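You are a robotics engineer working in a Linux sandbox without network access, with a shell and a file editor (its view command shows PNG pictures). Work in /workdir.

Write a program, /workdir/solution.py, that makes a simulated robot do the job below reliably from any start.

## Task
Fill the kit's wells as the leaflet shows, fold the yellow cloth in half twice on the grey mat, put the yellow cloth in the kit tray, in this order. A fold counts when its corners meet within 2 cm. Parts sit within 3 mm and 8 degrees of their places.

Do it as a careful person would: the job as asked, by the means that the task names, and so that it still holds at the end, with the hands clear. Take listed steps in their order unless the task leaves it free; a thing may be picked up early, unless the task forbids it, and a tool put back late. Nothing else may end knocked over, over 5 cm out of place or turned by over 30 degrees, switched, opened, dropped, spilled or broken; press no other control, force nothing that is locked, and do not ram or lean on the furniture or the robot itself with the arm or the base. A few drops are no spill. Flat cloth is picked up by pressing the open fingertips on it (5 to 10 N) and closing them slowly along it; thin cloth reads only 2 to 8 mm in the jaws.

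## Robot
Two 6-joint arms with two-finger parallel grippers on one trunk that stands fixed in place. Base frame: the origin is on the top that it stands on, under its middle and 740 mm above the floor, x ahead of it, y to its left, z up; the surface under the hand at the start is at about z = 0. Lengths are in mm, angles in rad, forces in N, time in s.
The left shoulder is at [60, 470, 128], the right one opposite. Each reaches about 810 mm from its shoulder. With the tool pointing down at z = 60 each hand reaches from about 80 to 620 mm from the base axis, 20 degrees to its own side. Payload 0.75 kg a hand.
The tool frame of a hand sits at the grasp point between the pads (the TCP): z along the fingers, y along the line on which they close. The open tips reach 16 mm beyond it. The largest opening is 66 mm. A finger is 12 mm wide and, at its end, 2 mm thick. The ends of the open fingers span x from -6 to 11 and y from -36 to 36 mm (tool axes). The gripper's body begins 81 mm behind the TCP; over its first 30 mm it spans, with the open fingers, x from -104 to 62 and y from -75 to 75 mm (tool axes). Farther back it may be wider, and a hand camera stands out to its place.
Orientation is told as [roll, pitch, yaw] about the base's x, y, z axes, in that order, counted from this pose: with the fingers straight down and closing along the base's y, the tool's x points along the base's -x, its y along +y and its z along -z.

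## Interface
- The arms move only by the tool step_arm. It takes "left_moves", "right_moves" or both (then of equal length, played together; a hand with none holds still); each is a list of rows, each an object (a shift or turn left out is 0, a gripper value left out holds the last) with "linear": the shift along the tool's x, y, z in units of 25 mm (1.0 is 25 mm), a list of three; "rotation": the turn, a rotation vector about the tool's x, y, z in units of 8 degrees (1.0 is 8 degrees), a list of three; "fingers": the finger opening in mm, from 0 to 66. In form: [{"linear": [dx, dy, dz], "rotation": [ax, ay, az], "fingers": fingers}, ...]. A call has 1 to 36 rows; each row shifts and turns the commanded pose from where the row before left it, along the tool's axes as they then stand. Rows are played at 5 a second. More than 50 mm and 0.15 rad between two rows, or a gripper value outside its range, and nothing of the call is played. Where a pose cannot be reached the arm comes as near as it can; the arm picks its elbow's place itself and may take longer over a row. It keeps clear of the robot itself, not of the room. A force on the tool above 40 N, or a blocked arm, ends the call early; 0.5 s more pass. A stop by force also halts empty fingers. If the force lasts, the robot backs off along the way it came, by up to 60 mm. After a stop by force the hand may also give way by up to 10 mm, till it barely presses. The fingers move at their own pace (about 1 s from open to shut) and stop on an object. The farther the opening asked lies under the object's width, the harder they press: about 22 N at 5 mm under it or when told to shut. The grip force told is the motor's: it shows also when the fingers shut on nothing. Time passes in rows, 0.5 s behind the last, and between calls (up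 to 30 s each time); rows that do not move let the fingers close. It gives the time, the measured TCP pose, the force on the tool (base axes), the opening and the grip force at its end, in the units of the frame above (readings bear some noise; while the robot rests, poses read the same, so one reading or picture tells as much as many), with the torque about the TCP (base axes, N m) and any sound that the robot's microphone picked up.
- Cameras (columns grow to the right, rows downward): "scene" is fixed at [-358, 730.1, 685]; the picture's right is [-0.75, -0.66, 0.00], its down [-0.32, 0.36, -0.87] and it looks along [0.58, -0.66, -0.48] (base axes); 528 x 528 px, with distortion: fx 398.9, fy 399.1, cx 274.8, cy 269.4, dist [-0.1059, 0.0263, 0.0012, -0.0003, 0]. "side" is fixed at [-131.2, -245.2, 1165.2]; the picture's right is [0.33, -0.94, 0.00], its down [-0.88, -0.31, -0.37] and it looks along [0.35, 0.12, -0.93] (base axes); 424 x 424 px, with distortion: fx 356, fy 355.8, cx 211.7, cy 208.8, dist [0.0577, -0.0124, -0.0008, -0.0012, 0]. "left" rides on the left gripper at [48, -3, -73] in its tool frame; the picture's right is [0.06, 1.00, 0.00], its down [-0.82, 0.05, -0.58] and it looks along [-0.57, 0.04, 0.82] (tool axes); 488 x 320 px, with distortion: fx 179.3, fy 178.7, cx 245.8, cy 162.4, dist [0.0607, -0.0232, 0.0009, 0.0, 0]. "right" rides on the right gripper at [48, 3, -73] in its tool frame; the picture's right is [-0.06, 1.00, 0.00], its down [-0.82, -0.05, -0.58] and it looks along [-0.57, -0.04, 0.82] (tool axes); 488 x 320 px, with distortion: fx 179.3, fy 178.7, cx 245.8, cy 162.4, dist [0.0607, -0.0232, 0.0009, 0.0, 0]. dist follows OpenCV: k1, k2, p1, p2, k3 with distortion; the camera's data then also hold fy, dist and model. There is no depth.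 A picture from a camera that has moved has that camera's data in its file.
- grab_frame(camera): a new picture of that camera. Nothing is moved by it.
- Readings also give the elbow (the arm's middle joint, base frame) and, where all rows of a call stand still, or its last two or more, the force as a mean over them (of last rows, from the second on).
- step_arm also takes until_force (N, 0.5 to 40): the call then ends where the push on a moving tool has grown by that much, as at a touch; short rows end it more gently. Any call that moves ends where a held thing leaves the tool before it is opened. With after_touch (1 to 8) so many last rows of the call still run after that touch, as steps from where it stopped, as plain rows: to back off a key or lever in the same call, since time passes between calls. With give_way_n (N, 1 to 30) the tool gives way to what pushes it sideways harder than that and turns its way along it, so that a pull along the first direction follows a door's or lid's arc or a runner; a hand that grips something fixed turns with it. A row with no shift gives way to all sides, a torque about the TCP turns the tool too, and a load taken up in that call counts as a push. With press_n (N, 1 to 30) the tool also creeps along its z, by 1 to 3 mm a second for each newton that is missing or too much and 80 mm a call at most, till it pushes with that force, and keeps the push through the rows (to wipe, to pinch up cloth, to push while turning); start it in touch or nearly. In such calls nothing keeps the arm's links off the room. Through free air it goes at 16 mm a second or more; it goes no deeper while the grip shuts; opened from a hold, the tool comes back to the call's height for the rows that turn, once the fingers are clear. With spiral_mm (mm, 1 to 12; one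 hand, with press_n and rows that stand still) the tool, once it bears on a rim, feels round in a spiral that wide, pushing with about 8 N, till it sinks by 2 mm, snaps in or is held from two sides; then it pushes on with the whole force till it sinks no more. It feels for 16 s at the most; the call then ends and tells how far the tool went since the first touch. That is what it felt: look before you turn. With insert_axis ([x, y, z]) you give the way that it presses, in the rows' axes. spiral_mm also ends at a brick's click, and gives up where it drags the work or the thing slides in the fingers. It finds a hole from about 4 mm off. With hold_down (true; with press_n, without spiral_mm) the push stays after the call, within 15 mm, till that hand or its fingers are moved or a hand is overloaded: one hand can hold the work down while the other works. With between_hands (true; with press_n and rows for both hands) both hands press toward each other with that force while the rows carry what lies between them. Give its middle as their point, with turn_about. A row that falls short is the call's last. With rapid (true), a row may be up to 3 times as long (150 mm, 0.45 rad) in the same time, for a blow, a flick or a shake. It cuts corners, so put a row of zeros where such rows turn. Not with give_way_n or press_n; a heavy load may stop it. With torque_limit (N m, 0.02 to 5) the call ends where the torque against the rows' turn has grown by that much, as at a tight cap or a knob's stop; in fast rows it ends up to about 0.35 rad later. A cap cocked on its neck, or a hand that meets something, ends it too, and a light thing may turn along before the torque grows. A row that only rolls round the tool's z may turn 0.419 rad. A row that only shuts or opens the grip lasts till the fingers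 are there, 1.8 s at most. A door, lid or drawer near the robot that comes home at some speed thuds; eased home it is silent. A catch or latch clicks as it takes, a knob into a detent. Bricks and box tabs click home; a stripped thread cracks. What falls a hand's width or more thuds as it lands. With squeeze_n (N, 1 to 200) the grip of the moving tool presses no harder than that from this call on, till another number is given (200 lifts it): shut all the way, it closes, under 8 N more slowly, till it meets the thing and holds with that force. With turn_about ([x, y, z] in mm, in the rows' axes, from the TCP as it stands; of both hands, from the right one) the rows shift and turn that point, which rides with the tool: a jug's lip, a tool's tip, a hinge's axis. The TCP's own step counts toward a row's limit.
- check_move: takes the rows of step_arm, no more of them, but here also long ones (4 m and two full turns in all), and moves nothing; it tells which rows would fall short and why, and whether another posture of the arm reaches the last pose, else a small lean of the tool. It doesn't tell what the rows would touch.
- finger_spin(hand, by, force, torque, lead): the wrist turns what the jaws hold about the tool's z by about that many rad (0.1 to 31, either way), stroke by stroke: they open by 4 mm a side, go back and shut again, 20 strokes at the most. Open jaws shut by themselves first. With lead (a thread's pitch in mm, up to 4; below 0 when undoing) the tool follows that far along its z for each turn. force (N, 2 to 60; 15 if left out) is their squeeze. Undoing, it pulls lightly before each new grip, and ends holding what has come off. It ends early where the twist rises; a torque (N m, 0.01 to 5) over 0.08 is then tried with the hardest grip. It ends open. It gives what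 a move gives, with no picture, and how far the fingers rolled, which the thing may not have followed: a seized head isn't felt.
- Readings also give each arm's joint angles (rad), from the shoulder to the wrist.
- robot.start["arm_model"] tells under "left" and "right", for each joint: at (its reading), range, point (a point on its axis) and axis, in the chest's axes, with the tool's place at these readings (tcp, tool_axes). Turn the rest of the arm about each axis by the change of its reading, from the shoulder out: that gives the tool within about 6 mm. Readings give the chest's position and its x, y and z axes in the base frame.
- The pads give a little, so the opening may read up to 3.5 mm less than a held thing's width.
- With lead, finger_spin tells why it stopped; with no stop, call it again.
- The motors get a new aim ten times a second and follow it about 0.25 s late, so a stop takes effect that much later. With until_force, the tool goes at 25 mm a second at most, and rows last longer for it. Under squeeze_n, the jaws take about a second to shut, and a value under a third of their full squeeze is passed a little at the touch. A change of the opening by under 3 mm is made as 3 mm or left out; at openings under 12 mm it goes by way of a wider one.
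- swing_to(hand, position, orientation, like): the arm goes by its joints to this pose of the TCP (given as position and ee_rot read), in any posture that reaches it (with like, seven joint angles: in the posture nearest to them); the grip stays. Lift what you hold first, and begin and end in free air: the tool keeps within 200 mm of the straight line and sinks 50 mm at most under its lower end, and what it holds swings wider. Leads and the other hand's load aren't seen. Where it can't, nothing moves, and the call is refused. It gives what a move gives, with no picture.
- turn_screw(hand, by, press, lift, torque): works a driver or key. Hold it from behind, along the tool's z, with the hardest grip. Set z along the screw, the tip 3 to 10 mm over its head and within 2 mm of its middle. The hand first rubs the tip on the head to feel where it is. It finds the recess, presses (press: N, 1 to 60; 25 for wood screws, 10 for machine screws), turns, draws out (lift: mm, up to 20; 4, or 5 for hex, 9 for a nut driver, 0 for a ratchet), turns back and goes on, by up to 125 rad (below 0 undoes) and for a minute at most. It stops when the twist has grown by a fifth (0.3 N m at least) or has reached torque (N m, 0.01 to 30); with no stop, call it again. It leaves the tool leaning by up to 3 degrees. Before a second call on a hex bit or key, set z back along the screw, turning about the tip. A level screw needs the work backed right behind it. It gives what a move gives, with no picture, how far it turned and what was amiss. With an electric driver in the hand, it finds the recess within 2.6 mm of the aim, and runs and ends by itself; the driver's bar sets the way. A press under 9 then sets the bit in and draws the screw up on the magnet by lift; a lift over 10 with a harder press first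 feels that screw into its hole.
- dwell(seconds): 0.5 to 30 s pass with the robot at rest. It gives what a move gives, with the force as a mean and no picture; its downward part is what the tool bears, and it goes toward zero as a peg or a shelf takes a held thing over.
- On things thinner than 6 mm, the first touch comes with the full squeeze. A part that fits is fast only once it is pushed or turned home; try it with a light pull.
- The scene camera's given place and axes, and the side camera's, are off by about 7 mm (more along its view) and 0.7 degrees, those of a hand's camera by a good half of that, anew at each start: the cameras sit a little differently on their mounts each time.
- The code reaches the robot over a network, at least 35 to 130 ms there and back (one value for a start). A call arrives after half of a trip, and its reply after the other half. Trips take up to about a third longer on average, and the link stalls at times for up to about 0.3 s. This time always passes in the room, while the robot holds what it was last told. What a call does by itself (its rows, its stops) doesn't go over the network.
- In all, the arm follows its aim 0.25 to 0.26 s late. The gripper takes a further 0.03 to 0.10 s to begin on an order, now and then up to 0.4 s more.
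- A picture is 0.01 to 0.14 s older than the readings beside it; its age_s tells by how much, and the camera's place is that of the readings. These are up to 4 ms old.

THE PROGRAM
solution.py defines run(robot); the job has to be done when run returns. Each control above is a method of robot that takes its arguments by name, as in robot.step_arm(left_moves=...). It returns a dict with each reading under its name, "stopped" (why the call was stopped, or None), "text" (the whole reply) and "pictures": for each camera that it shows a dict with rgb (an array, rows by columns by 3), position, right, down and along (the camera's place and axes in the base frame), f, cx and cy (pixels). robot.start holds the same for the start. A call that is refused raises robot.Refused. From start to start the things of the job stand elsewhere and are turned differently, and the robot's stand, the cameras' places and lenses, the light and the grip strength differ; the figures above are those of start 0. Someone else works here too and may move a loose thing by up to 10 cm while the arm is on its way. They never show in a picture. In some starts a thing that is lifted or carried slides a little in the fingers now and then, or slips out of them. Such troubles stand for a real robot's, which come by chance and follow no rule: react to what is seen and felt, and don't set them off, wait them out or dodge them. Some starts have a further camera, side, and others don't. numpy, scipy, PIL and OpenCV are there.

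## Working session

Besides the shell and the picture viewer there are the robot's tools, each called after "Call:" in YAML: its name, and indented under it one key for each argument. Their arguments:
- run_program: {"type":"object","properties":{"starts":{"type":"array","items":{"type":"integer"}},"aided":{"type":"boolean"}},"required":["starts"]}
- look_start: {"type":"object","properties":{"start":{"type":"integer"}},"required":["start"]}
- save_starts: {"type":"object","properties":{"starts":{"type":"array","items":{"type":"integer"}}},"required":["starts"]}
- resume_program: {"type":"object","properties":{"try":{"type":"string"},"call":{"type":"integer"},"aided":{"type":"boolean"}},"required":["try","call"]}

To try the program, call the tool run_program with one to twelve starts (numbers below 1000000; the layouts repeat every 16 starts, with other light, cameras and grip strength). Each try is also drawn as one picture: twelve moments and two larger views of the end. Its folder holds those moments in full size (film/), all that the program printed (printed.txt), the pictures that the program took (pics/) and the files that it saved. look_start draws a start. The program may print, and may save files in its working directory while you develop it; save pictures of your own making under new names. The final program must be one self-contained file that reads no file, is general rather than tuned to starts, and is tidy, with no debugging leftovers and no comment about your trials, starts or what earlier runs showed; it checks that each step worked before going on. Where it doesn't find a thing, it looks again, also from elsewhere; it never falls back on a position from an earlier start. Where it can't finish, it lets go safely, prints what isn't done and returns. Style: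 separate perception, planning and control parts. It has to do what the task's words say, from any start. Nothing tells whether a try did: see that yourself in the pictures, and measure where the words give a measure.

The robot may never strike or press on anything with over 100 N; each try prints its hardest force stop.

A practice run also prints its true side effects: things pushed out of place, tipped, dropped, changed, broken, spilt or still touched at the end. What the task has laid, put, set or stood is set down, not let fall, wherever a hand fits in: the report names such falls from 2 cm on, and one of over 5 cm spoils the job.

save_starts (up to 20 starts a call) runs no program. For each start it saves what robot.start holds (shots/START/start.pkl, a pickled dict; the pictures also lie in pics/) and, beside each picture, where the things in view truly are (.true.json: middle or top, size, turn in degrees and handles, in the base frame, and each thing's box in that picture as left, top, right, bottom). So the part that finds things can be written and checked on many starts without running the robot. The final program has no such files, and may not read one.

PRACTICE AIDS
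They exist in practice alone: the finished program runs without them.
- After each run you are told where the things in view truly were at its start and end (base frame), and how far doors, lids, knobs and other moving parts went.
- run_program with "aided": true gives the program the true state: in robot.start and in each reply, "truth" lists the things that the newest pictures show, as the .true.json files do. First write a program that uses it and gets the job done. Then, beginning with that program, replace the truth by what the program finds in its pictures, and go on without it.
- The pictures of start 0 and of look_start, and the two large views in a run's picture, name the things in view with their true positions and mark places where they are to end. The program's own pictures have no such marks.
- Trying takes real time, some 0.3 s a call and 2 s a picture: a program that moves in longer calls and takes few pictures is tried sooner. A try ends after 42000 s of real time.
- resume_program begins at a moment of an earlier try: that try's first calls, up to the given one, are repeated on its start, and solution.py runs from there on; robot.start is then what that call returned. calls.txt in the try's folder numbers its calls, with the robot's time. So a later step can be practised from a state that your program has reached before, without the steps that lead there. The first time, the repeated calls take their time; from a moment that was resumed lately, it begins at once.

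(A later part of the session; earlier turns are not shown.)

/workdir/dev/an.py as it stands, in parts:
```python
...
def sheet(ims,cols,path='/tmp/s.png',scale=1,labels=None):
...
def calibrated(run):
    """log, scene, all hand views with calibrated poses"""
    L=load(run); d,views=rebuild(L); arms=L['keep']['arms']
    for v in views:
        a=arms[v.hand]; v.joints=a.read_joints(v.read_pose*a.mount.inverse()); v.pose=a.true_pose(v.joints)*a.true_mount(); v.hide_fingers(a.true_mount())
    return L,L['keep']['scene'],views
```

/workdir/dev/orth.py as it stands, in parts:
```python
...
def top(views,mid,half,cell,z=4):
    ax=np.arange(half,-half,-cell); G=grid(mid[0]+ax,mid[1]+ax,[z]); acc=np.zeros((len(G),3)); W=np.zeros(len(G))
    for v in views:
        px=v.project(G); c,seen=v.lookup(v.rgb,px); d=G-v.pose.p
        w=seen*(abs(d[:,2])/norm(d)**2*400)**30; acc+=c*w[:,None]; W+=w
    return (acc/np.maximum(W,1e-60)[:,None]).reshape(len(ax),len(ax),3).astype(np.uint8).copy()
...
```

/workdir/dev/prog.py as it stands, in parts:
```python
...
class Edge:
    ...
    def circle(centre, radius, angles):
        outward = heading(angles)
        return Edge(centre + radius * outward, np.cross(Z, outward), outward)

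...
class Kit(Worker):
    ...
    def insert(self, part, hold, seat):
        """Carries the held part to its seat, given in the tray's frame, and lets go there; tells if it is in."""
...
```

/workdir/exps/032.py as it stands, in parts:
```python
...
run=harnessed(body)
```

```bash
cd /workdir; for s in 65 66 67 68 69 70 71 72 73; do echo "== $s"; grep -E "LOOK|RESULT|DRAG|SPREAD|SLIDE|UNROLL|HANG|MISS|HINDER|FLAT|Error|STOP" runs/032_start$s/log.txt | python3 -c "
import sys,re
out=[]
for l in sys.stdin:
    l=l.strip(); t=re.search(r' (\d+)s\]',l).group(1); b=l.split('] ',1)[1]
    if b.startswith('LOOK'):
        m=re.search(r'\] ([\d.]+) ([\d.]+) \| seen (\d+) (\[.*?\]) (\d+) (\d+)',b)
        out.append(f'-> {m.group(1)}' + (f' {m.group(4).replace(\" \",\"\")} sk{m.group(5)} st{m.group(6)}' if int(m.group(3))>78 else '')+';')
    elif b.startswith('RESULT'): out.append('\n   '+t+' '+b.replace(', ',',')+'\n  ')
    elif b.startswith('SPREAD'): out.append('SPR'+b.split()[1]+str(re.findall(r'c\d@\d+',b)).replace('\'','').replace(' ',''))
    else: out.append(b.split()[0]+''.join(re.findall(r' c\d@\d+',b)))
print(' '.join(out))"; done
```

```text
== 65
-> 0.26; DRAG c3@4 -> 0.63; SPR-1[c2@79,c3@49] MISSED -> 0.66; SPR-1[c2@72,c3@4] -> 0.68; SPR1[c1@3,c0@3] -> 0.91 [268,296,263,291] sk2 st4; UNROLL -> 0.91 [268,293,267,287] sk1 st7; SLIDE c2@2 -> 0.81; SPR-1[c3@4,c2@1] -> 0.82; SPR1[c1@13,c0@13] -> 0.77; SPR-1[c3@3,c2@6] -> 0.83; SPR1[c1@13,c0@6] -> 0.77; UNROLL -> 0.85 [245,291,261,291] sk1 st13; SPR-1[c3@21,c2@22] -> 0.75; SPR1[c1@12,c0@12] -> 0.78;
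== 66
STOP STOP -> 0.26; DRAG c3@4 -> 0.49; SPR-1[c3@44,c1@2] -> 0.5; SPR-1[c1@7,c2@3] -> 0.5; HANG c2@27 -> 0.43; DRAG c1@61 -> 0.31; DRAG c0@70 -> 0.57; SPR-1[c3@2,c2@40] -> 0.58; HANG c3@38 -> 0.25; DRAG c0@73 -> 0.27; DRAG c2@47 -> 0.38; DRAG c3@39 -> 0.45; HANG c2@23 -> 0.38;
== 67
-> 0.24; DRAG c3@4 -> 0.65; DRAG c0@5 -> 0.77; SPR1[c2@3,c3@2] -> 0.94 [294,295,273,291] sk1 st11; UNROLL -> 0.99 [296,288,294,291] sk1 st10; UNROLL -> 0.98 [293,287,296,292] sk2 st6; FLAT -> 0.52; 
   376 RESULT1 pairs [8,10,287,292,295,300] C [[-135,138,7],[-109,-153,12],[-105,-161,6],[-130,133,4]] sides [145.6,293.3,147.3,300.9] 1.6 4.4 quad [[-112,-161],[33,-146],[11,147],[-136,139]]
   -> 0.28; 
   428 RESULT2 pairs [6,16,21,31,33,39] C [[-104,-66,15],[-93,-54,1],[-131,-55,1],[-102,-62,11]] sides [172.1,148.0,149.0,152.9] 6.1 9.9 quad [[-134,-63],[37,-77],[42,71],[-107,87]]
   -> 0.3; 
   461 RESULT3 pairs [19,21,32,35,41,60] C [[-97,-88,10],[-132,-68,5],[-150,-60,5],[-117,-64,18]] sides [183.1,153.0,149.5,148.0] 0.7 16.5 quad [[-153,-66],[29,-86],[12,66],[-137,81]]
  
== 68
-> 0.31; DRAG c3@2 -> 0.75; SLIDE c1@3 -> 0.96 [289,286,293,287] sk0 st17; SPR-1[c0@3,c1@2] -> 0.73; SPR1[c2@3,c3@3] -> 0.9 [263,291,271,296] sk1 st10; UNROLL -> 1.0 [295,290,298,293] sk0 st3; FLAT STOP -> 0.53; 
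   423 RESULT1 pairs [13,21,286,296,298,309] C [[-117,157,7],[-134,-141,9],[-132,-152,2],[-133,144,1]] sides [147.9,290.9,145.9,310.6] 5.8 12.8 quad [[-134,-152],[14,-146],[9,145],[-136,159]]
   -> 0.28; 
   481 RESULT2 pairs [8,8,13,23,28,30] C [[-104,-61,12],[-107,-56,1],[-131,-54,1],[-104,-62,4]] sides [171.1,145.0,150.2,149.9] 5.2 6.8 quad [[-133,-57],[37,-76],[45,69],[-103,90]]
   -> 0.29; 
   514 RESULT3 pairs [11,20,26,31,37,56] C [[-102,-70,13],[-134,-51,5],[-153,-47,5],[-124,-55,8]] sides [183.8,145.1,148.3,159.2] 6.6 13.1 quad [[-156,-61],[28,-71],[18,73],[-129,95]]
  
== 69
-> 0.23; DRAG c0@29 -> 0.29; DRAG c2@78 -> 0.32; DRAG c0@46 -> 0.33; HANG c2@3 -> 0.32; DRAG c1@4 -> 0.31; DRAG c3@31 -> 0.32; DRAG c1@24 -> 0.32; HANG c2@56 -> 0.44; DRAG c2@31 -> 0.58; SPR-1[c0@101,c1@3] -> 0.58; SPR-1[c1@7,c2@1] -> 0.49; HANG c2@36 -> 0.34; DRAG c3@35 -> 0.31;
== 70
-> 0.26; DRAG c3@4 -> 0.65; SPR-1[c2@126,c3@74] -> 0.56; SPR-1[c3@25,c1@55] -> 0.58; HANG c0@4 -> 0.4; DRAG c2@26 STOP -> 0.4; DRAG c2@27 -> 0.41; DRAG c0@3 -> 0.45; HANG c0@4 -> 0.39; DRAG c1@58 -> 0.53; SPR-1[c3@0,c1@117] MISSED -> 0.54; DRAG c2@1 -> 0.61; DRAG c1@85 -> 0.57; SPR-1[c2@11,c1@44] -> 0.43;
== 71
-> 0.31; DRAG c3@4 -> 0.65; SPR-1[c3@4,c1@3] -> 0.44; SPR-1[c1@43,c2@4] -> 0.51; HANG c2@28 -> 0.48; SPR-1[c2@59,c0@3] -> 0.43; DRAG c1@74 -> 0.33; DRAG c2@20 STOP -> 0.33; HANG c2@20 MISSED -> 0.34; HANG c1@109 HANG c2@19 MISSED -> 0.34; HANG c2@18 HANG c1@107 HANG c1@49 HANG c3@49 -> 0.35; DRAG c1@3 -> 0.44;
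== 72
-> 0.26; DRAG c3@3 -> 0.59; SPR-1[c2@90,c3@61] MISSED -> 0.64; SLIDE c3@3 -> 0.53; SPR-1[c1@2,c3@3] STOP -> 0.33; HANG c3@39 STOP -> 0.34; DRAG c1@5 -> 0.28; DRAG c3@39 -> 0.4; DRAG c1@2 -> 0.36; HANG c1@2 -> 0.43; SPR-1[c3@32,c1@58] MISSED -> 0.48; SPR-1[c3@38,c1@46] -> 0.33; DRAG c0@3 -> 0.35; DRAG c2@3 -> 0.75;
== 73
-> 0.25; DRAG c3@4 -> 0.71; DRAG c1@2 -> 0.95 [315,310,285,233] sk7 st38; SPR1[c2@3,c3@4] -> 0.91 [265,292,266,295] sk1 st12; UNROLL -> 0.99 [297,291,293,293] sk1 st9; UNROLL -> 0.99 [294,291,296,292] sk0 st8; SPR1[c2@2,c3@11] -> 0.9 [265,295,264,295] sk0 st8; UNROLL -> 1.0 [296,292,297,294] sk0 st8; FLAT -> 0.52; 
   455 RESULT1 pairs [5,11,292,292,296,296] C [[-135,147,10],[-125,-145,6],[-127,-149,3],[-128,147,1]] sides [147.7,295.0,147.5,298.4] 1.0 4.3 quad [[-130,-151],[18,-147],[12,148],[-135,148]]
   -> 0.31; 
   506 RESULT2 pairs [15,48,56,62,100,113] C [[-109,-57,1],[-107,-43,1],[-112,5,1],[-146,49,1]] sides [143.7,134.9,169.8,191.8] 26.1 38.3 quad [[-104,-56],[38,-72],[47,63],[-107,136]]
   HANG c0@4 -> 0.4; DRAG c2@90 STOP -> 0.39; DRAG c0@3 -> 0.47; SPR-1[c2@34,c0@4] -> 0.43;
```

```bash
cd /workdir; cat dev/orth.py dev/an.py
```

```text
import sys; sys.path.insert(0,'/workdir/dev')
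from an import *
def top(views,mid,half,cell,z=4):
    ax=np.arange(half,-half,-cell); G=grid(mid[0]+ax,mid[1]+ax,[z]); acc=np.zeros((len(G),3)); W=np.zeros(len(G))
    for v in views:
        px=v.project(G); c,seen=v.lookup(v.rgb,px); d=G-v.pose.p
        w=seen*(abs(d[:,2])/norm(d)**2*400)**30; acc+=c*w[:,None]; W+=w
    return (acc/np.maximum(W,1e-60)[:,None]).reshape(len(ax),len(ax),3).astype(np.uint8).copy()
def tops(run,pat,half=175,cell=1.0):
    L,sc,vs=calibrated(run); off=L['keep']['off']
    for tag,a,b in L['keep'].get('looks',[]):
        if __import__('re').search(pat,tag):
            t=L['calls'][b-1]['truth']['yellow cloth']; C=off(np.array(t['own_corners'])); mid=off(np.array(t['centre']))
            im=top([v for v in vs if a<=v.index<b],mid,half,cell)
            for k,c in enumerate(C):
                p=((mid+half-c)[[1,0]]/cell).astype(int); cv2.circle(im,tuple(p),3,(255,0,0),1); cv2.putText(im,f'{k}:{c[2]:.0f}',tuple(p+[5,5]),0,0.36,(200,0,0),1)
            yield im,f"{run[9:]} {tag} {b} {t['lies_open']} t{t['top_z']:.0f}"
if __name__=='__main__':
    r=[x for run in sys.argv[5:] for x in tops(run,sys.argv[1],float(sys.argv[3]),float(sys.argv[4]))]
    sheet([x[0] for x in r],int(sys.argv[2]),labels=[x[1] for x in r])
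import sys,pickle,glob
sys.path.insert(0,'/workdir/dev')
import numpy as np, cv2
from prog import *
import prog as P
np.set_printoptions(precision=1,suppress=True,linewidth=200)
def load(run): 
    return pickle.load(open(glob.glob(f'/workdir/runs/{run}*/log.pkl')[0] if 'start' not in run else f'/workdir/runs/{run}/log.pkl','rb'))
def sheet(ims,cols,path='/tmp/s.png',scale=1,labels=None):
    ims=[np.clip(i,0,255).astype(np.uint8) for i in ims]
    ims=[np.dstack([i]*3) if i.ndim==2 else i for i in ims]
    if scale!=1: ims=[cv2.resize(i,None,fx=scale,fy=scale,interpolation=cv2.INTER_CUBIC if scale>1 else cv2.INTER_AREA) for i in ims]
    h=max(i.shape[0] for i in ims); w=max(i.shape[1] for i in ims); rows=-(-len(ims)//cols)
    S=np.zeros((rows*h,cols*w,3),np.uint8)
    for k,i in enumerate(ims):
        i=i.copy()
        if labels: cv2.putText(i,str(labels[k]),(3,14),0,0.45,(255,0,255),1)
        S[k//cols*h:k//cols*h+i.shape[0],k%cols*w:k%cols*w+i.shape[1]]=i
    cv2.imwrite(path,S[...,::-1])
def dots(im,px,col=(255,0,0),s=1,r=1):
    for p in np.reshape(px,(-1,2)):
        if abs(p).max()<5000: cv2.circle(im,tuple(int(round(v*16)) for v in ((p+.5)*s-.5)),int(r*16),col,-1,cv2.LINE_AA,4)
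def big(v,s): return cv2.resize(np.clip(v.rgb,0,255).astype(np.uint8),None,fx=s,fy=s,interpolation=cv2.INTER_CUBIC)
def grabs(L,cam=None):
    return [(i,c) for i,c in enumerate(L['calls']) if c['name']=='grab_frame' and (cam is None or c['kw']['camera']==cam)]
def rebuild(L,upto=None):
    """driver + hand views from a log"""
    class R: start=L['calls'][0]['reply']
    d=Driver(R()); views=[]; mounts={'left':[],'right':[]}
    for i,c in enumerate(L['calls'][:upto]):
        if c['name']=='grab_frame':
            cam=c['kw']['camera']; v=View(c['reply']['pictures'][cam]); v.index=i; v.truth=c['truth']
            if cam in d.hands:
                h=d.hands[cam]; v.hand=cam; v.gap=h.gap; mounts[cam].append(h.read.inverse()*v.read_pose); views.append(v)
        elif 'left_position' in c['reply']: d.take(c['reply'])
    for n,a in d.arms.items():
        if mounts[n]: a.mount=Pose(np.mean([m.p for m in mounts[n]],0),Rotation.from_matrix([m.R for m in mounts[n]]).mean().as_matrix())
    for v in views: a=d.arms[v.hand]; v.joints=a.read_joints(v.read_pose*a.mount.inverse())
    return d,views
def calibrated(run):
    """log, scene, all hand views with calibrated poses"""
    L=load(run); d,views=rebuild(L); arms=L['keep']['arms']
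    for v in views:
        a=arms[v.hand]; v.joints=a.read_joints(v.read_pose*a.mount.inverse()); v.pose=a.true_pose(v.joints)*a.true_mount(); v.hide_fingers(a.true_mount())
    return L,L['keep']['scene'],views
```

```bash
cd /workdir && cat > dev/post.py <<'E'
import sys; sys.path.insert(0,'/workdir/dev')
from orth import *
# post.py index cols half cell runs...: the index-th look of each run, contrast stretched
def one(run,k,half,cell):
    L,sc,vs=calibrated(run); off=L['keep']['off']; tag,a,b=L['keep']['looks'][k]
    t=L['calls'][b-1]['truth']['yellow cloth']; C=off(np.array(t['own_corners'])); mid=(C.min(0)+C.max(0))/4+off(np.array(t['centre']))/2
    im=top([v for v in vs if a<=v.index<b],mid,half,cell).astype(float); y=(im[...,0]+im[...,1])/2-im[...,2]>50
    lo,hi=np.percentile(im[y][:,1],[1,99.5]); g=np.clip((im[...,1]-lo)/(hi-lo),0,1)*215+40
    im=np.where(y[...,None],g[...,None]*[1,1,.6],im*.35).astype(np.uint8).copy()
    for j,c in enumerate(C):
        p=((mid+half-c)[[1,0]]/cell).astype(int); cv2.circle(im,tuple(p),3,(255,0,0),1); cv2.putText(im,f'{j}:{c[2]:.0f}',tuple(p+[5,5]),0,0.36,(255,40,40),1)
    return im,f"{run[9:]}/{k} {t['lies_open']} t{t['top_z']:.0f}"
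if __name__=='__main__':
    r=[one(x.split('/')[0],int(x.split('/')[1]) if '/' in x else int(sys.argv[1]),float(sys.argv[3]),float(sys.argv[4])) for x in sys.argv[5:]]
    sheet([x[0] for x in r],int(sys.argv[2]),labels=[x[1] for x in r])
E
python3 dev/post.py 1 3 215 1.0 032_start{65..73}
```

```text
(no output)
```

View /tmp/s.png

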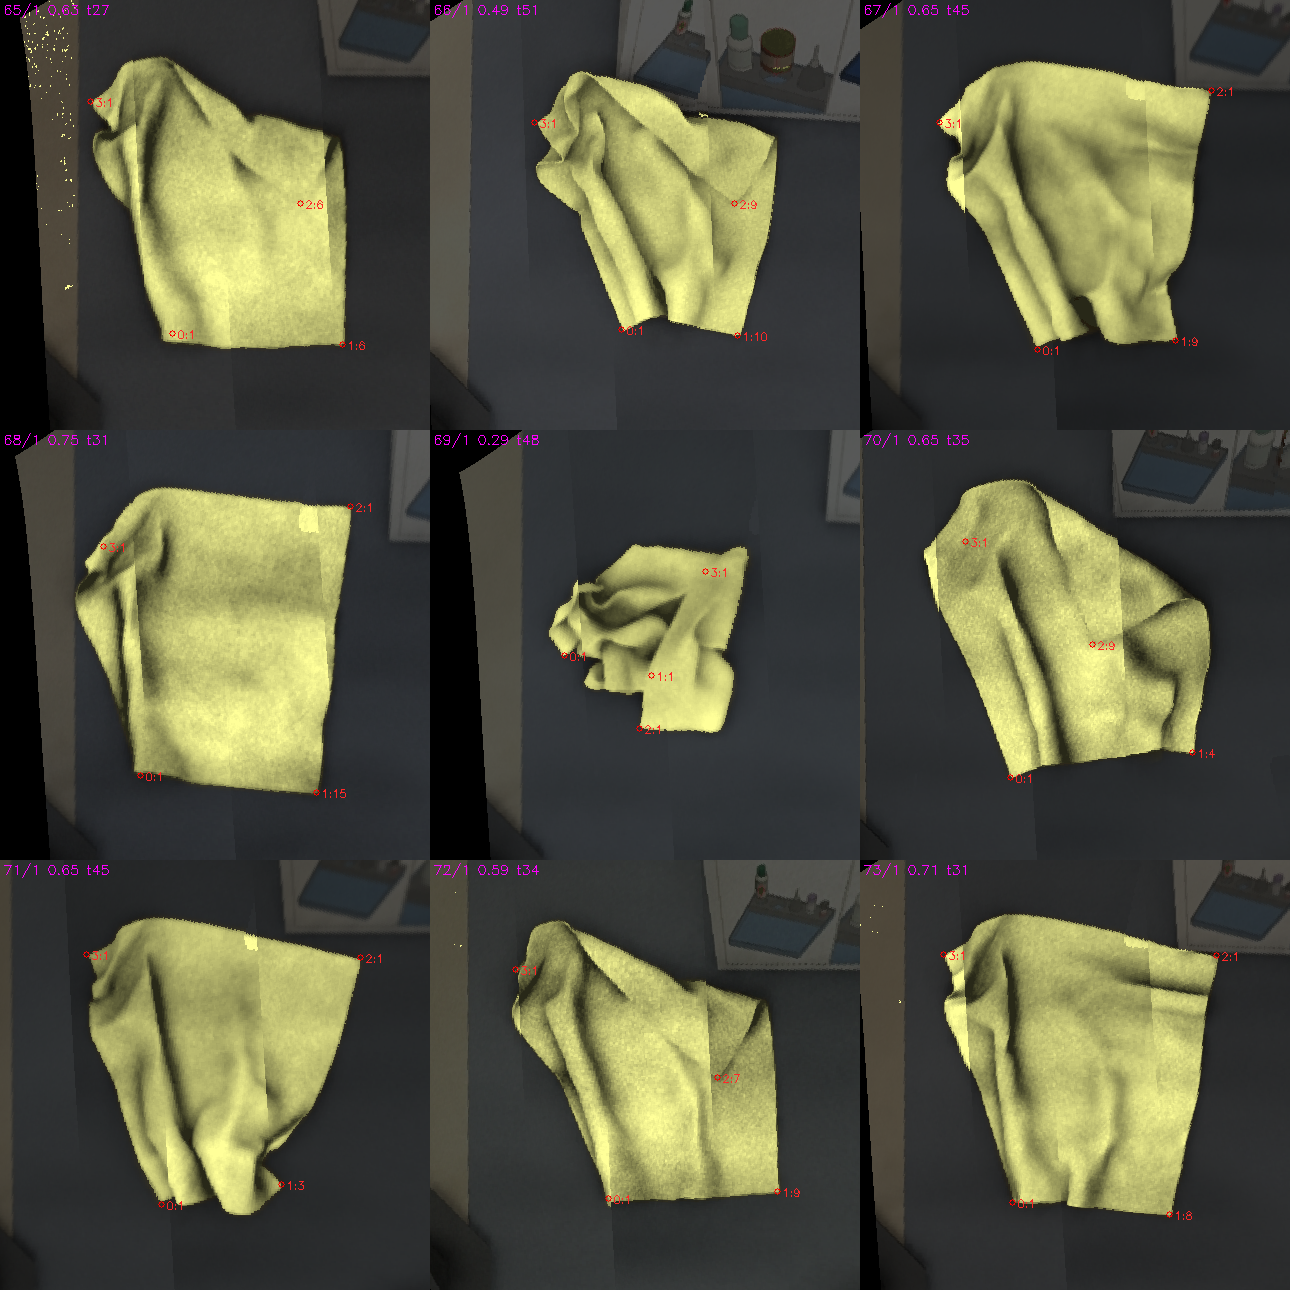

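```bash
cd /workdir && for s in 67 68 73; do echo == $s; sed -n '/FLAT/,/RESULT3/p' runs/032_start$s/log.txt | grep -v -E "bare|touch" | sed 's/array//g; s/, /,/g' | cut -c1-200 | head -24; done
```

```text
== 67
[231 330s] FLAT
[242 354s] pinched r [-0.1 -1.4  1.8] 5N gap 2.6 l [-0.6  1.1  3.7] 10N gap 4.2
[243 354s] fold1 pinch [[25,347,1],[24,53,9],[280,43,1],[282,336,1]] [[154,320,4],[150,71,3]] [4.2,2.6]
[245 358s] fold1 hang [[185,315,21],[13,82,22],[25,67,17],[186,306,30]] [[182,290,156],[32,91,149]] [2.2,2.6]
[248 363s] landed {'right': (([ 0.8,-0.6,-0.9]),2.9),'left': (([ 0.9,-0.9, 0.3]),2.2)}
[249 363s] fold1 land [[235,281,7],[60,46,12],[59,36,6],[236,272,4]] [[325,180,7],[176,-17,6]] [2.2,2.9]
[261 376s] LOOK fold1 4 [[225,273,7],[71,25,12],[69,17,6],[226,266,4]] [8,10,287,292,295,300] 0.52 13.0 | seen 48 [146,293,147,301] 2 4 MB 338
[261 376s] RESULT1 pairs [8,10,287,292,295,300] C [[-135,138,7],[-109,-153,12],[-105,-161,6],[-130,133,4]] sides [145.6,293.3,147.3,300.9] 1.6 4.4 quad [[-112,-161],[33,-146],[11,147],[-136,139]]
[261 376s] PLAN (-62,{'left': (([139.3, 91.4,  9. ]),([   0.,   0.,-100.]),([   0.,   0.,-100.])),'right': (([224.7, 24.6,  9. ]),([-40., 25.,-88.]),([-37., 29.,-88.]))})
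[274 404s] pinched l [0.6 0.7 4.2] 8N gap 5.1 r [1.2 0.5 2. ] 7N gap 7.0
[275 404s] fold2 pinch [[211,252,7],[85,38,11],[82,24,6],[212,247,5]] [[163,142,5],[254,83,5]] [5.1,7.0]
[277 407s] fold2 hang [[238,255,37],[215,212,20],[221,216,2],[246,248,34]] [[244,227,151],[328,159,146]] [4.5,6.6]
[280 412s] landed {'left': (([-0.6, 0.2,-0.2]),5.3),'right': (([-0.8,-1.1, 0.3]),7.4)}
[281 412s] fold2 land [[194,195,15],[197,178,1],[217,211,1],[198,191,11]] [[139,92,9],[224,24,9]] [5.3,7.4]
[293 428s] LOOK fold2 4 [[193,180,15],[196,164,1],[219,195,1],[196,176,11]] [6,16,21,31,33,39] 0.28 20.0 | seen 26 [148,149,153,172] 6 10 MB 344
[293 428s] RESULT2 pairs [6,16,21,31,33,39] C [[-104,-66,15],[-93,-54,1],[-131,-55,1],[-102,-62,11]] sides [172.1,148.0,149.0,152.9] 6.1 9.9 quad [[-134,-63],[37,-77],[42,71],[-107,87]]
[293 428s] PLAN (-24,{'right': (([  91.2,-287.2,  14. ]),([   4.,   5.,-100.]),([-12.,  0.,-99.]))})
[302 443s] pinched r [ 0.4  0.8 -0.1] 4N gap 3.5
[303 443s] stow pinch [[173,182,16],[194,170,1],[216,201,1],[194,181,15]] [[294,405,209],[176,54,3]] [65.4,3.5]
[305 446s] stow hang [[64,1,10],[91,-1,1],[100,35,1],[85,7,13]] [[294,405,209],[106,-108,54]] [65.4,3.4]
[307 450s] landed {'right': (([-1. , 0.2, 0.4]),3.4)}
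[308 450s] stow land [[-6,-197,11],[10,-161,5],[17,-144,5],[16,-177,16]] [[293,406,209],[90,-287,14]] [65.4,3.4]
[319 461s] LOOK stow 4 [[-6,-199,10],[10,-162,5],[17,-144,5],[16,-177,18]] [19,21,32,35,41,60] 0.3 25.0 | seen 27 [153,150,148,183] 13 17 MB 350
[319 461s] RESULT3 pairs [19,21,32,35,41,60] C [[-97,-88,10],[-132,-68,5],[-150,-60,5],[-117,-64,18]] sides [183.1,153.0,149.5,148.0] 0.7 16.5 quad [[-153,-66],[29,-86],[12,66],[-137,81]]
== 68
[240 368s] FLAT
[254 391s] STOP stopped in row 2 (left hand): the held thing left the tool; the commanded pose is now the measured one
[255 398s] pinched r [-0.6  0.3  0.3] 4N gap 2.7 l [-0.9 -1.   2.5] 8N gap 3.7
[256 398s] fold1 pinch [[89,314,2],[86,15,4],[349,17,3],[338,312,10]] [[209,287,3],[216,39,1]] [3.7,2.7]
[258 402s] fold1 hang [[200,318,39],[25,80,16],[22,70,11],[202,300,20]] [[183,291,153],[35,87,145]] [2.4,2.7]
[259 406s] landed {'right': (([-1.2, 0.3,-0.3]),2.4),'left': (([-1. ,-0.3,-0.2]),2.0)}
[260 406s] fold1 land [[252,277,7],[57,51,8],[53,40,2],[231,277,1]] [[324,181,7],[174,-17,7]] [2.0,2.4]
[272 423s] LOOK fold1 4 [[251,277,7],[58,50,9],[53,40,2],[231,277,1]] [13,21,286,296,298,309] 0.53 13.0 | seen 49 [148,291,146,311] 6 13 MB 337
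[272 423s] RESULT1 pairs [13,21,286,296,298,309] C [[-117,157,7],[-134,-141,9],[-132,-152,2],[-133,144,1]] sides [147.9,290.9,145.9,310.6] 5.8 12.8 quad [[-134,-152],[14,-146],[9,145],[-136,159]]
[272 423s] PLAN (-61,{'left': (([139.2, 91.4,  9. ]),([   0.,   0.,-100.]),([   0.,   0.,-100.])),'right': (([224.8, 24.6,  9. ]),([-37., 29.,-88.]),([-37., 29.,-88.]))})
[285 453s] pinched l [0.1 0.1 3.5] 10N gap 5.4 r [0.8 0.9 1. ] 6N gap 3.7
[286 453s] fold2 pinch [[232,260,8],[68,67,8],[62,54,2],[219,262,1]] [[162,160,3],[245,90,4]] [5.4,3.7]
[288 456s] fold2 hang [[250,246,32],[226,218,14],[221,214,1],[240,242,27]] [[244,228,148],[327,161,150]] [4.8,3.1]
[291 463s] landed {'left': (([ 1. ,-1.3, 1.4]),4.8),'right': (([0.4,2.2,5. ]),3.4)}
[292 463s] fold2 land [[204,194,13],[206,193,1],[222,212,1],[200,196,4]] [[140,90,10],[225,27,14]] [4.8,3.4]
[304 481s] LOOK fold2 4 [[198,177,12],[204,177,1],[220,194,1],[197,178,4]] [8,8,13,23,28,30] 0.28 26.0 | seen 26 [145,150,150,171] 5 7 MB 346
[304 481s] RESULT2 pairs [8,8,13,23,28,30] C [[-104,-61,12],[-107,-56,1],[-131,-54,1],[-104,-62,4]] sides [171.1,145.0,150.2,149.9] 5.2 6.8 quad [[-133,-57],[37,-76],[45,69],[-103,90]]
[304 481s] PLAN (-18,{'right': (([  96. ,-283.8,  14. ]),([   5.,   5.,-100.]),([   0.,   0.,-100.]))})
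[312 496s] pinched r [ 0.9 -1.3 -0.7] 2N gap 3.7
[313 496s] stow pinch [[199,183,12],[204,183,1],[220,201,1],[197,184,4]] [[296,400,210],[175,53,2]] [66.0,3.7]
[315 499s] stow hang [[91,14,11],[96,18,1],[105,40,1],[89,16,4]] [[296,400,210],[112,-103,54]] [66.0,3.4]
[317 503s] landed {'right': (([-0.4,-0.3, 0.3]),3.4)}
[318 503s] stow land [[28,-168,16],[31,-156,5],[33,-136,5],[27,-167,7]] [[296,400,210],[96,-284,14]] [66.0,3.4]
[329 514s] LOOK stow 4 [[17,-189,13],[31,-156,5],[33,-136,5],[28,-166,8]] [11,20,26,31,37,56] 0.29 27.0 | seen 27 [145,148,159,184] 7 13 MB 351
== 73
[265 401s] FLAT
[278 430s] pinched r [ 0.7 -0.5  1. ] 7N gap 2.3 l [ 0.2 -1.   2.6] 12N gap 5.1
[279 430s] fold1 pinch [[68,302,1],[88,10,4],[346,21,4],[320,308,11]] [[197,286,3],[213,34,1]] [5.1,2.3]
[281 435s] fold1 hang [[182,318,19],[10,85,24],[22,71,13],[197,298,25]] [[182,289,154],[33,87,146]] [2.3,2.3]
[284 440s] landed {'right': (([0.4,0.7,0. ]),2.3),'left': (([-0. , 1.1,-0.1]),2.3)}
[285 440s] fold1 land [[233,280,10],[60,43,6],[57,41,3],[237,276,1]] [[325,183,7],[175,-18,7]] [2.3,2.3]
[297 455s] LOOK fold1 4 [[231,280,10],[63,41,6],[59,39,3],[236,276,1]] [5,11,292,292,296,296] 0.52 10.0 | seen 49 [148,295,148,298] 1 4 MB 346
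[297 455s] RESULT1 pairs [5,11,292,292,296,296] C [[-135,147,10],[-125,-145,6],[-127,-149,3],[-128,147,1]] sides [147.7,295.0,147.5,298.4] 1.0 4.3 quad [[-130,-151],[18,-147],[12,148],[-135,148]]
[297 455s] PLAN (-71,{'right': (([225.2, 24.3,  9. ]),([-38., 28.,-88.]),([-19., 15.,-97.])),'left': (([138.8, 91.7,  9. ]),([ 10., -7.,-99.]),([ 28.,-22.,-93.]))})
[309 480s] pinched r [1.3 1.6 1.5] 8N gap 8.5 l [1.6 0.5 3.3] 10N gap 9.9
[310 480s] fold2 pinch [[220,260,10],[72,58,6],[67,57,3],[227,260,1]] [[162,152,4],[248,87,4]] [9.9,8.5]
[312 484s] fold2 hang [[245,250,28],[238,226,19],[245,195,1],[329,199,1]] [[246,229,150],[326,163,152]] [9.4,3.0]
[315 490s] landed {'right': (([-0.8, 3. , 4.8]),2.8),'left': (([0.4,0.1,0.1]),9.4)}
[316 490s] fold2 land [[204,197,1],[217,186,1],[260,163,1],[314,166,1]] [[139,92,9],[224,27,14]] [9.4,2.8]
[328 506s] LOOK fold2 4 [[204,179,1],[214,168,1],[255,143,1],[311,143,1]] [15,48,56,62,100,113] 0.31 32.0 | seen 29 [170,192,144,135] 22 38 MB 351
[328 506s] RESULT2 pairs [15,48,56,62,100,113] C [[-109,-57,1],[-107,-43,1],[-112,5,1],[-146,49,1]] sides [143.7,134.9,169.8,191.8] 26.1 38.3 quad [[-104,-56],[38,-72],[47,63],[-107,136]]
[328 506s] HANG [203.3 175.5   0. ] c0@4 m0.86 True
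[335 519s] pinched l [ 0.1 -1.4  4.5] 7N gap 2.3
[337 523s] open hang [[-19,-21,234],[-69,5,1],[-34,-39,1],[60,5,13]] [[-21,-22,239],[0,-503,207]] [2.3,66.0]
[338 527s] landed {'left': (([-0.7,-0.7,-0.7]),2.3)}
[348 538s] LOOK open 4 [[406,298,5],[174,202,3],[211,132,1],[333,142,1]] [78,122,170,172,251,255] 0.4 30.0 | seen 37 [334,71,223,206] 38 20 MB 358
[348 538s] DRAG left [238.   46.1   0. ] [235. -25.   0.] c2@90 m0.74
[355 550s] STOP stopped in row 3 (left hand): the held thing left the tool; the commanded pose is now the measured one
[356 553s] pinched l [-0.2  0.7  3.4] 10N gap 2.5
```

```bash
cd /workdir && python3 dev/post.py 0 4 160 1.0 032_start67/{5,6,7,8} 032_start68/{5,6,7,8} 032_start73/{7,8,9} 032_start65/5
```

```text
(no output)
```

View /tmp/s.png

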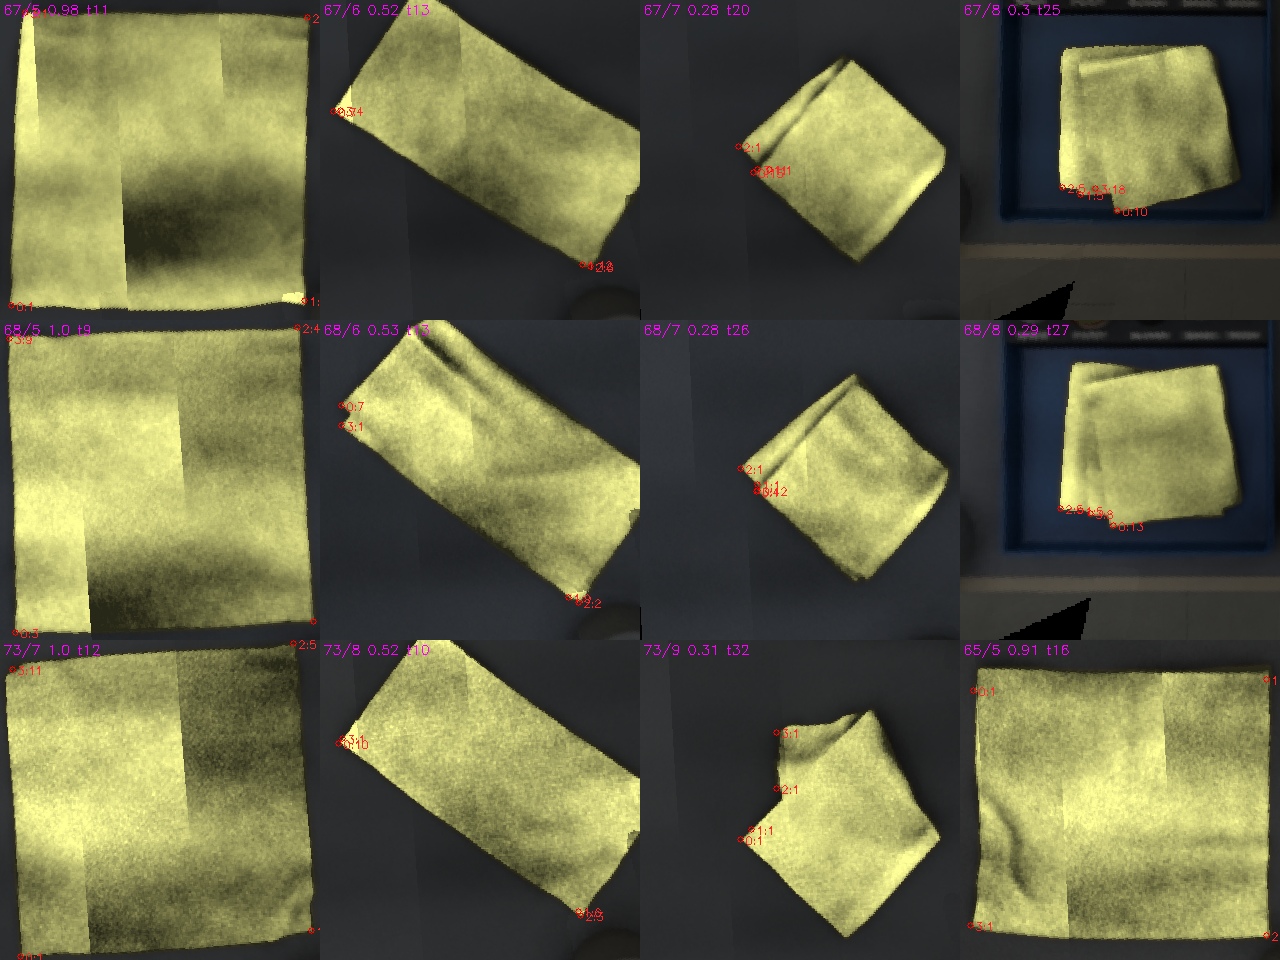

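```bash
cd /workdir && ls -d runs/02[6-9]* runs/03[01]*; cat dev/f2.py | head -70; for r in runs/028* runs/031*; do sed 's/array//g; s/, /,/g' $r/log.txt | grep -v -E "bare|touch" | cut -c1-210; done
```

```text
runs/026_start20
runs/027_start21
runs/028_start62
runs/029_start62
runs/030_start62
runs/031_start62
"""bench: corner-holding second fold and transfer"""
from cl import *
def zig_stops(edge,spots,laid,depth,out,flip,h):
    L=296; hang=L-depth; F=L/2-depth; stops={}
    for n,y in spots.items():
        s=y-np.sign(y); inner=edge.R[:,0]
        st=[Stop(edge([(depth-out)/2,y,0]),inner),Stop(edge([depth,s,40]),inner)]
        if flip:
            st+=[Stop(laid([x,-s,z]),-laid.R[:,0]) for x,z in((L/2+12,F+5),(L/2,F+5),(depth+55,60),(depth+18,18),(depth,h))]
        else:
            st+=[Stop(edge([depth+20,s,hang+20]),inner)]
            st+=[Stop(laid([x,s,z]),laid.R[:,0]) for x,z in((-25,hang+20),(-5,hang-12),(L/2+15,F+5),(depth+55,60),(depth+18,18),(depth,h))]
        stops[n]=st
    return stops
def fold2(r,c,depth,out,flip,inset=18,force=6,h=9,trim=0):
    d,g=c.driver,c.grips
    tips=c.outline.quad(Y); edge,half=line_across(tips[0],tips[3]); r.say('quad',ints(tips))
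    spots={'left':half-inset,'right':inset-half} if inset<30 else {'right':half-inset}
    for x,y,a in ((240,50,45),(240,90,45),(240,50,30)) if inset<30 else ((205,20,90),(215,35,60)):
        laid=placed(x,y,a*DEG)*(placed(74,0,np.pi) if flip else placed(-74,0,0))
        sw=plan_sweeps(c.arms,c.scene,zig_stops(edge,spots,laid,depth,out,flip,h),depth+out,20)
        if sw: break
    else: r.say('no plan'); return False
    r.say('FOLD2',laid.p,round(merit_of(sw)),{n:[ints(p.R[:,2]*100) for p in (s.poses[0],s.poses[-1])] for n,s in sw.items()})
    if not c.take(sw,0.7,0.8,1,force): return False
    W=placed(0,0,0); N=tuple(sw); P.SNAP('f2 pinch',W,N)
    g.carry(sw,1,2,speed=60); P.SNAP('f2 lift',W,N)
    if not flip: g.carry(sw,2,4,speed=130); P.SNAP('f2 hang',W,N)
    g.carry(sw,2 if flip else 4,-3,speed=100); P.SNAP('f2 apex',W,N)
    C=r.off(r.corners()); free=C[np.argsort(C[:,2])[:2]].mean(0); want=laid([0,-half if flip else half,0])
    shift=(free-want)*[1,1,0]+trim*laid.R[:,0]; r.say('shift',shift)
    for s in sw.values(): s.poses[-3:]=[p.shifted(shift) for p in s.poses[-3:]]
    g.carry(sw,-3,speed=70); g.land(sw); P.SNAP('f2 land',W,N)
    P_.gap=depth+out; g.open_out(sw); P_.gap=40
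    c.look(laid([74,0,0]),90); c.way=laid.R[:,0]*(-1 if flip else 1); return stack(r,'RESULT2')<45
def stow(r,c,depth,out,along,force=6,right=True,h=8,tray=True):
    """along: distance of the pinch from the corners, along the end edge (0: diagonal)"""
    d,g,scene=c.driver,c.grips,c.scene
    tips=c.outline.quad(getattr(c,'way',Y)); r.say('quad',ints(tips))
    edge,half=line_across(tips[0],tips[3]) if right else line_across(tips[2],tips[1]); sg=1 if right else -1
    y=sg*(half-along); inner=edge.R[:,0]; hang=148-depth+(74-along)*0.5
    laid=(scene.tray*placed(-32,-20*sg,0) if tray else placed(205,30,0))*placed(0,-sg*(74-depth),sg*np.pi/2); laid=laid.shifted(TRAY_FLOOR*tray*Z)
    st=[Stop(edge([(depth-out)/2,y,0]),inner),Stop(edge([depth,y,40]),inner),Stop(edge([depth+20,y,hang+25]),inner)]
    if tray: st+=[Stop(p,laid.R[:,0]) for p in (scene.tray([40,195,245]),laid([hang+45,y,215]))]
    st+=[Stop(laid([x,y,z]),laid.R[:,0]) for x,z in((hang+40,hang+25),(hang+20,hang-12),(70,42),(0,h))]
    sw=plan_sweeps(c.arms,scene,{'right':st},depth+out,20)
    if not sw: r.say('no plan'); return False
    if not c.take(sw,0.7,1.0,1,force): return False
    W=placed(0,0,0); R=('right',); P.SNAP('st pinch',W,R)
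    g.carry(sw,1,2,speed=60); P.SNAP('st lift',W,R); g.carry(sw,2,3); P.SNAP('st hang',W,R)
    g.carry(sw,3,speed=100); g.land(sw); P.SNAP('st land',W,R)
    P_.gap=depth+out; g.open_out(sw); P_.gap=40
    c.look(scene.tray([-40,0,0]),50,'right') if tray else c.look(np.array([200,30,0]),90)
    stack(r,'RESULT3'); return True
RUN=int(re.search(r'(\d+)_start',os.getcwd()).group(1)) if 'start' in os.getcwd() else 0
[12 359s] LOOK heap 4 [[134,225,3],[133,-68,3],[137,-70,3],[132,228,2]] [4,4,293,295,296,298] 0.52 12.0 | seen 49 [145,296,151,297] 1 6 MB 160
[12 359s] VARIANT (34,6,0) (36,8,74)
[12 359s] quad [[275,-69,0],[278,227,0],[127,227,0],[130,-69,0]]
[12 359s] FOLD2 [187.7  -2.3   0. ] -122 {'left': [[-12,0,-99],[9,-9,-99]],'right': [[-47,0,-88],[-53,10,-84]]}
[23 382s] pinched l [-0.5 -0.2  2.9] 3N gap 3.6 r [1.3 0.2 2. ] 5N gap 6.2
[25 382s] f2 pinch [[130,219,3],[140,-32,29],[146,-34,14],[128,222,2]] [[149,-37,4],[258,-36,5]] [3.6,6.2]
[28 384s] f2 lift [[130,219,3],[139,-29,60],[145,-32,45],[128,222,2]] [[148,-34,35],[257,-35,33]] [3.5,4.9]
[31 388s] f2 hang [[133,39,16],[127,28,307],[129,23,292],[137,31,17]] [[132,18,282],[208,-57,279]] [3.6,4.8]
[34 392s] f2 apex [[135,32,1],[259,162,143],[260,156,128],[146,16,1]] [[265,151,118],[339,75,116]] [3.5,4.6]
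[34 392s] shift [  3.9 -25.3   0. ]
[37 397s] landed {'left': (([-0. , 0.2, 0.2]),3.6),'right': (([ 0.1,-0.9,-0.3]),4.6)}
[39 397s] f2 land [[135,32,1],[173,46,35],[174,41,20],[145,17,1]] [[178,34,9],[254,-42,9]] [3.6,4.6]
[50 413s] LOOK heap 4 [[134,34,1],[155,29,23],[165,32,14],[144,20,1]] [14,17,27,28,31,34] 0.28 25.0 | seen 26 [168,149,151,153] 2 20 MB 174
[50 413s] RESULT2 [14,17,27,28,31,34] [[-15,5,1],[-6,-9,1],[16,4,14],[6,1,23]] flat 31
[50 413s] quad [[252,-86,0],[339,35,0],[225,135,0],[123,22,0]]
[59 429s] pinched r [-1.4  0.1  3.8] 4N gap 4.1
[60 429s] st pinch [[136,36,1],[169,33,37],[166,31,26],[147,18,1]] [[296,403,213],[200,3,6]] [65.9,4.1]
[62 430s] st lift [[134,41,1],[181,49,65],[176,36,59],[156,22,24]] [[296,403,213],[200,4,39]] [65.9,3.9]
[64 432s] st hang [[104,67,1],[172,55,153],[172,52,147],[201,10,115]] [[296,403,213],[212,18,140]] [65.9,3.9]
[66 439s] landed {'right': (([ 0.3,-0.2,-0.6]),4.3)}
[67 439s] st land [[25,-218,5],[27,-282,32],[31,-283,30],[89,-264,5]] [[296,403,213],[78,-278,11]] [65.9,4.3]
[77 450s] LOOK heap 4 [[24,-218,5],[20,-291,12],[27,-295,11],[89,-264,8]] [8,70,73,75,77,80] 0.25 46.0 | seen 25 [141,129,149,189] 20 8 MB 175
[77 450s] RESULT3 [8,70,73,75,77,80] [[-16,49,5],[49,3,8],[-13,-28,11],[-20,-24,12]] flat 80
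[77 450s] real 587
[12 358s] LOOK heap 4 [[134,225,3],[133,-68,3],[137,-70,3],[132,228,2]] [4,4,293,295,296,298] 0.52 12.0 | seen 48 [147,296,148,296] 0 4 MB 160
[12 358s] PLAN (-6,{'left': (([205., 35.,  9.]),([   0.,   0.,-100.]),([   0.,   0.,-100.]))})
[19 371s] pinched l [ 0.2 -0.1  2.8] 10N gap 9.7
[20 371s] fold2 pinch [[131,198,3],[137,-48,4],[139,-51,3],[133,208,2]] [[202,85,3],[258,-335,211]] [9.7,65.7]
[22 375s] fold2 hang [[153,224,33],[149,211,16],[135,220,16],[177,229,17]] [[204,223,157],[258,-335,211]] [9.4,65.7]
[25 380s] landed {'left': (([-0.9,-1.4, 0.1]),9.5)}
[26 380s] fold2 land [[158,163,5],[137,166,1],[131,171,3],[173,173,6]] [[204,34,9],[258,-335,211]] [9.5,65.7]
[37 390s] LOOK fold2 4 [[149,100,7],[132,106,1],[127,111,3],[163,112,7]] [7,18,19,24,32,36] 0.29 20.0 | seen 26 [147,155,167,151] 4 16 MB 167
[37 390s] RESULT2 [7,18,19,24,32,36] [[6,-7,7],[-11,-2,1],[-16,3,3],[20,5,7]] flat 36
[37 390s] PLAN (-42,{'right': (([  88.2,-282.2,  14. ]),([ 36., 12.,-93.]),([   0.,   0.,-100.]))})
[45 404s] pinched r [0.2 1.  0.4] 4N gap 4.3
[46 404s] stow pinch [[142,90,7],[128,111,1],[123,116,2],[157,115,8]] [[296,403,214],[210,-9,8]] [65.9,4.3]
[48 409s] stow hang [[54,-67,52],[36,-115,9],[15,-103,12],[57,-91,31]] [[296,404,214],[92,-97,156]] [65.9,4.1]
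[50 413s] landed {'right': (([ 0.1, 0.8,-0.3]),4.5)}
[51 413s] stow land [[3,-195,5],[39,-153,5],[18,-141,5],[12,-170,9]] [[296,404,214],[88,-281,14]] [65.9,4.5]
[62 424s] LOOK stow 4 [[-1,-205,5],[39,-153,5],[18,-142,5],[12,-173,10]] [24,32,33,35,65,66] 0.29 26.0 | seen 27 [159,166,137,170] 11 11 MB 171
[62 424s] RESULT3 [24,32,33,35,65,66] [[-18,-37,5],[22,15,5],[1,26,5],[-5,-5,10]] flat 66
[62 424s] real 456
```

```bash
cd /workdir && python3 dev/post.py 0 5 150 1.2 032_start{65..73} 025_start{56..61} && cp /tmp/s.png /tmp/a.png && python3 dev/post.py 1 4 215 1.35 025_start{56..64} 024_start{44,46,47}; grep -h DRAG runs/032_start69/log.txt | head -2
```

```text
[116 158s] DRAG left [196.8 145.5   0. ] [360. 355.   0.] c0@29 m0.14
[137 188s] DRAG left [232.9 192.2   0. ] [100. -25.   0.] c2@78 m0.52Traceback (most recent call last):
  File "/workdir/dev/post.py", line 14, in <module>
    r=[one(x.split('/')[0],int(x.split('/')[1]) if '/' in x else int(sys.argv[1]),float(sys.argv[3]),float(sys.argv[4])) for x in sys.argv[5:]]
       ~~~^^^^^^^^^^^^^^^^^^^^^^^^^^^^^^^^^^^^^^^^^^^^^^^^^^^^^^^^^^^^^^^^^^^^^^^^^^^^^^^^^^^^^^^^^^^^^^^^^^^^^^^^^^^^^^
  File "/workdir/dev/post.py", line 5, in one
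    L,sc,vs=calibrated(run); off=L['keep']['off']; tag,a,b=L['keep']['looks'][k]
            ~~~~~~~~~~^^^^^
  File "/workdir/dev/an.py", line 42, in calibrated
    L=load(run); d,views=rebuild(L); arms=L['keep']['arms']
  File "/workdir/dev/an.py", line 8, in load
    return pickle.load(open(glob.glob(f'/workdir/runs/{run}*/log.pkl')[0] if 'start' not in run else f'/workdir/runs/{run}/log.pkl','rb'))
                       ~~~~^^^^^^^^^^^^^^^^^^^^^^^^^^^^^^^^^^^^^^^^^^^^^^^^^^^^^^^^^^^^^^^^^^^^^^^^^^^^^^^^^^^^^^^^^^^^^^^^^^^^^^^^^^^^^^
FileNotFoundError: [Errno 2] No such file or directory: '/workdir/runs/024_start44/log.pkl'
```

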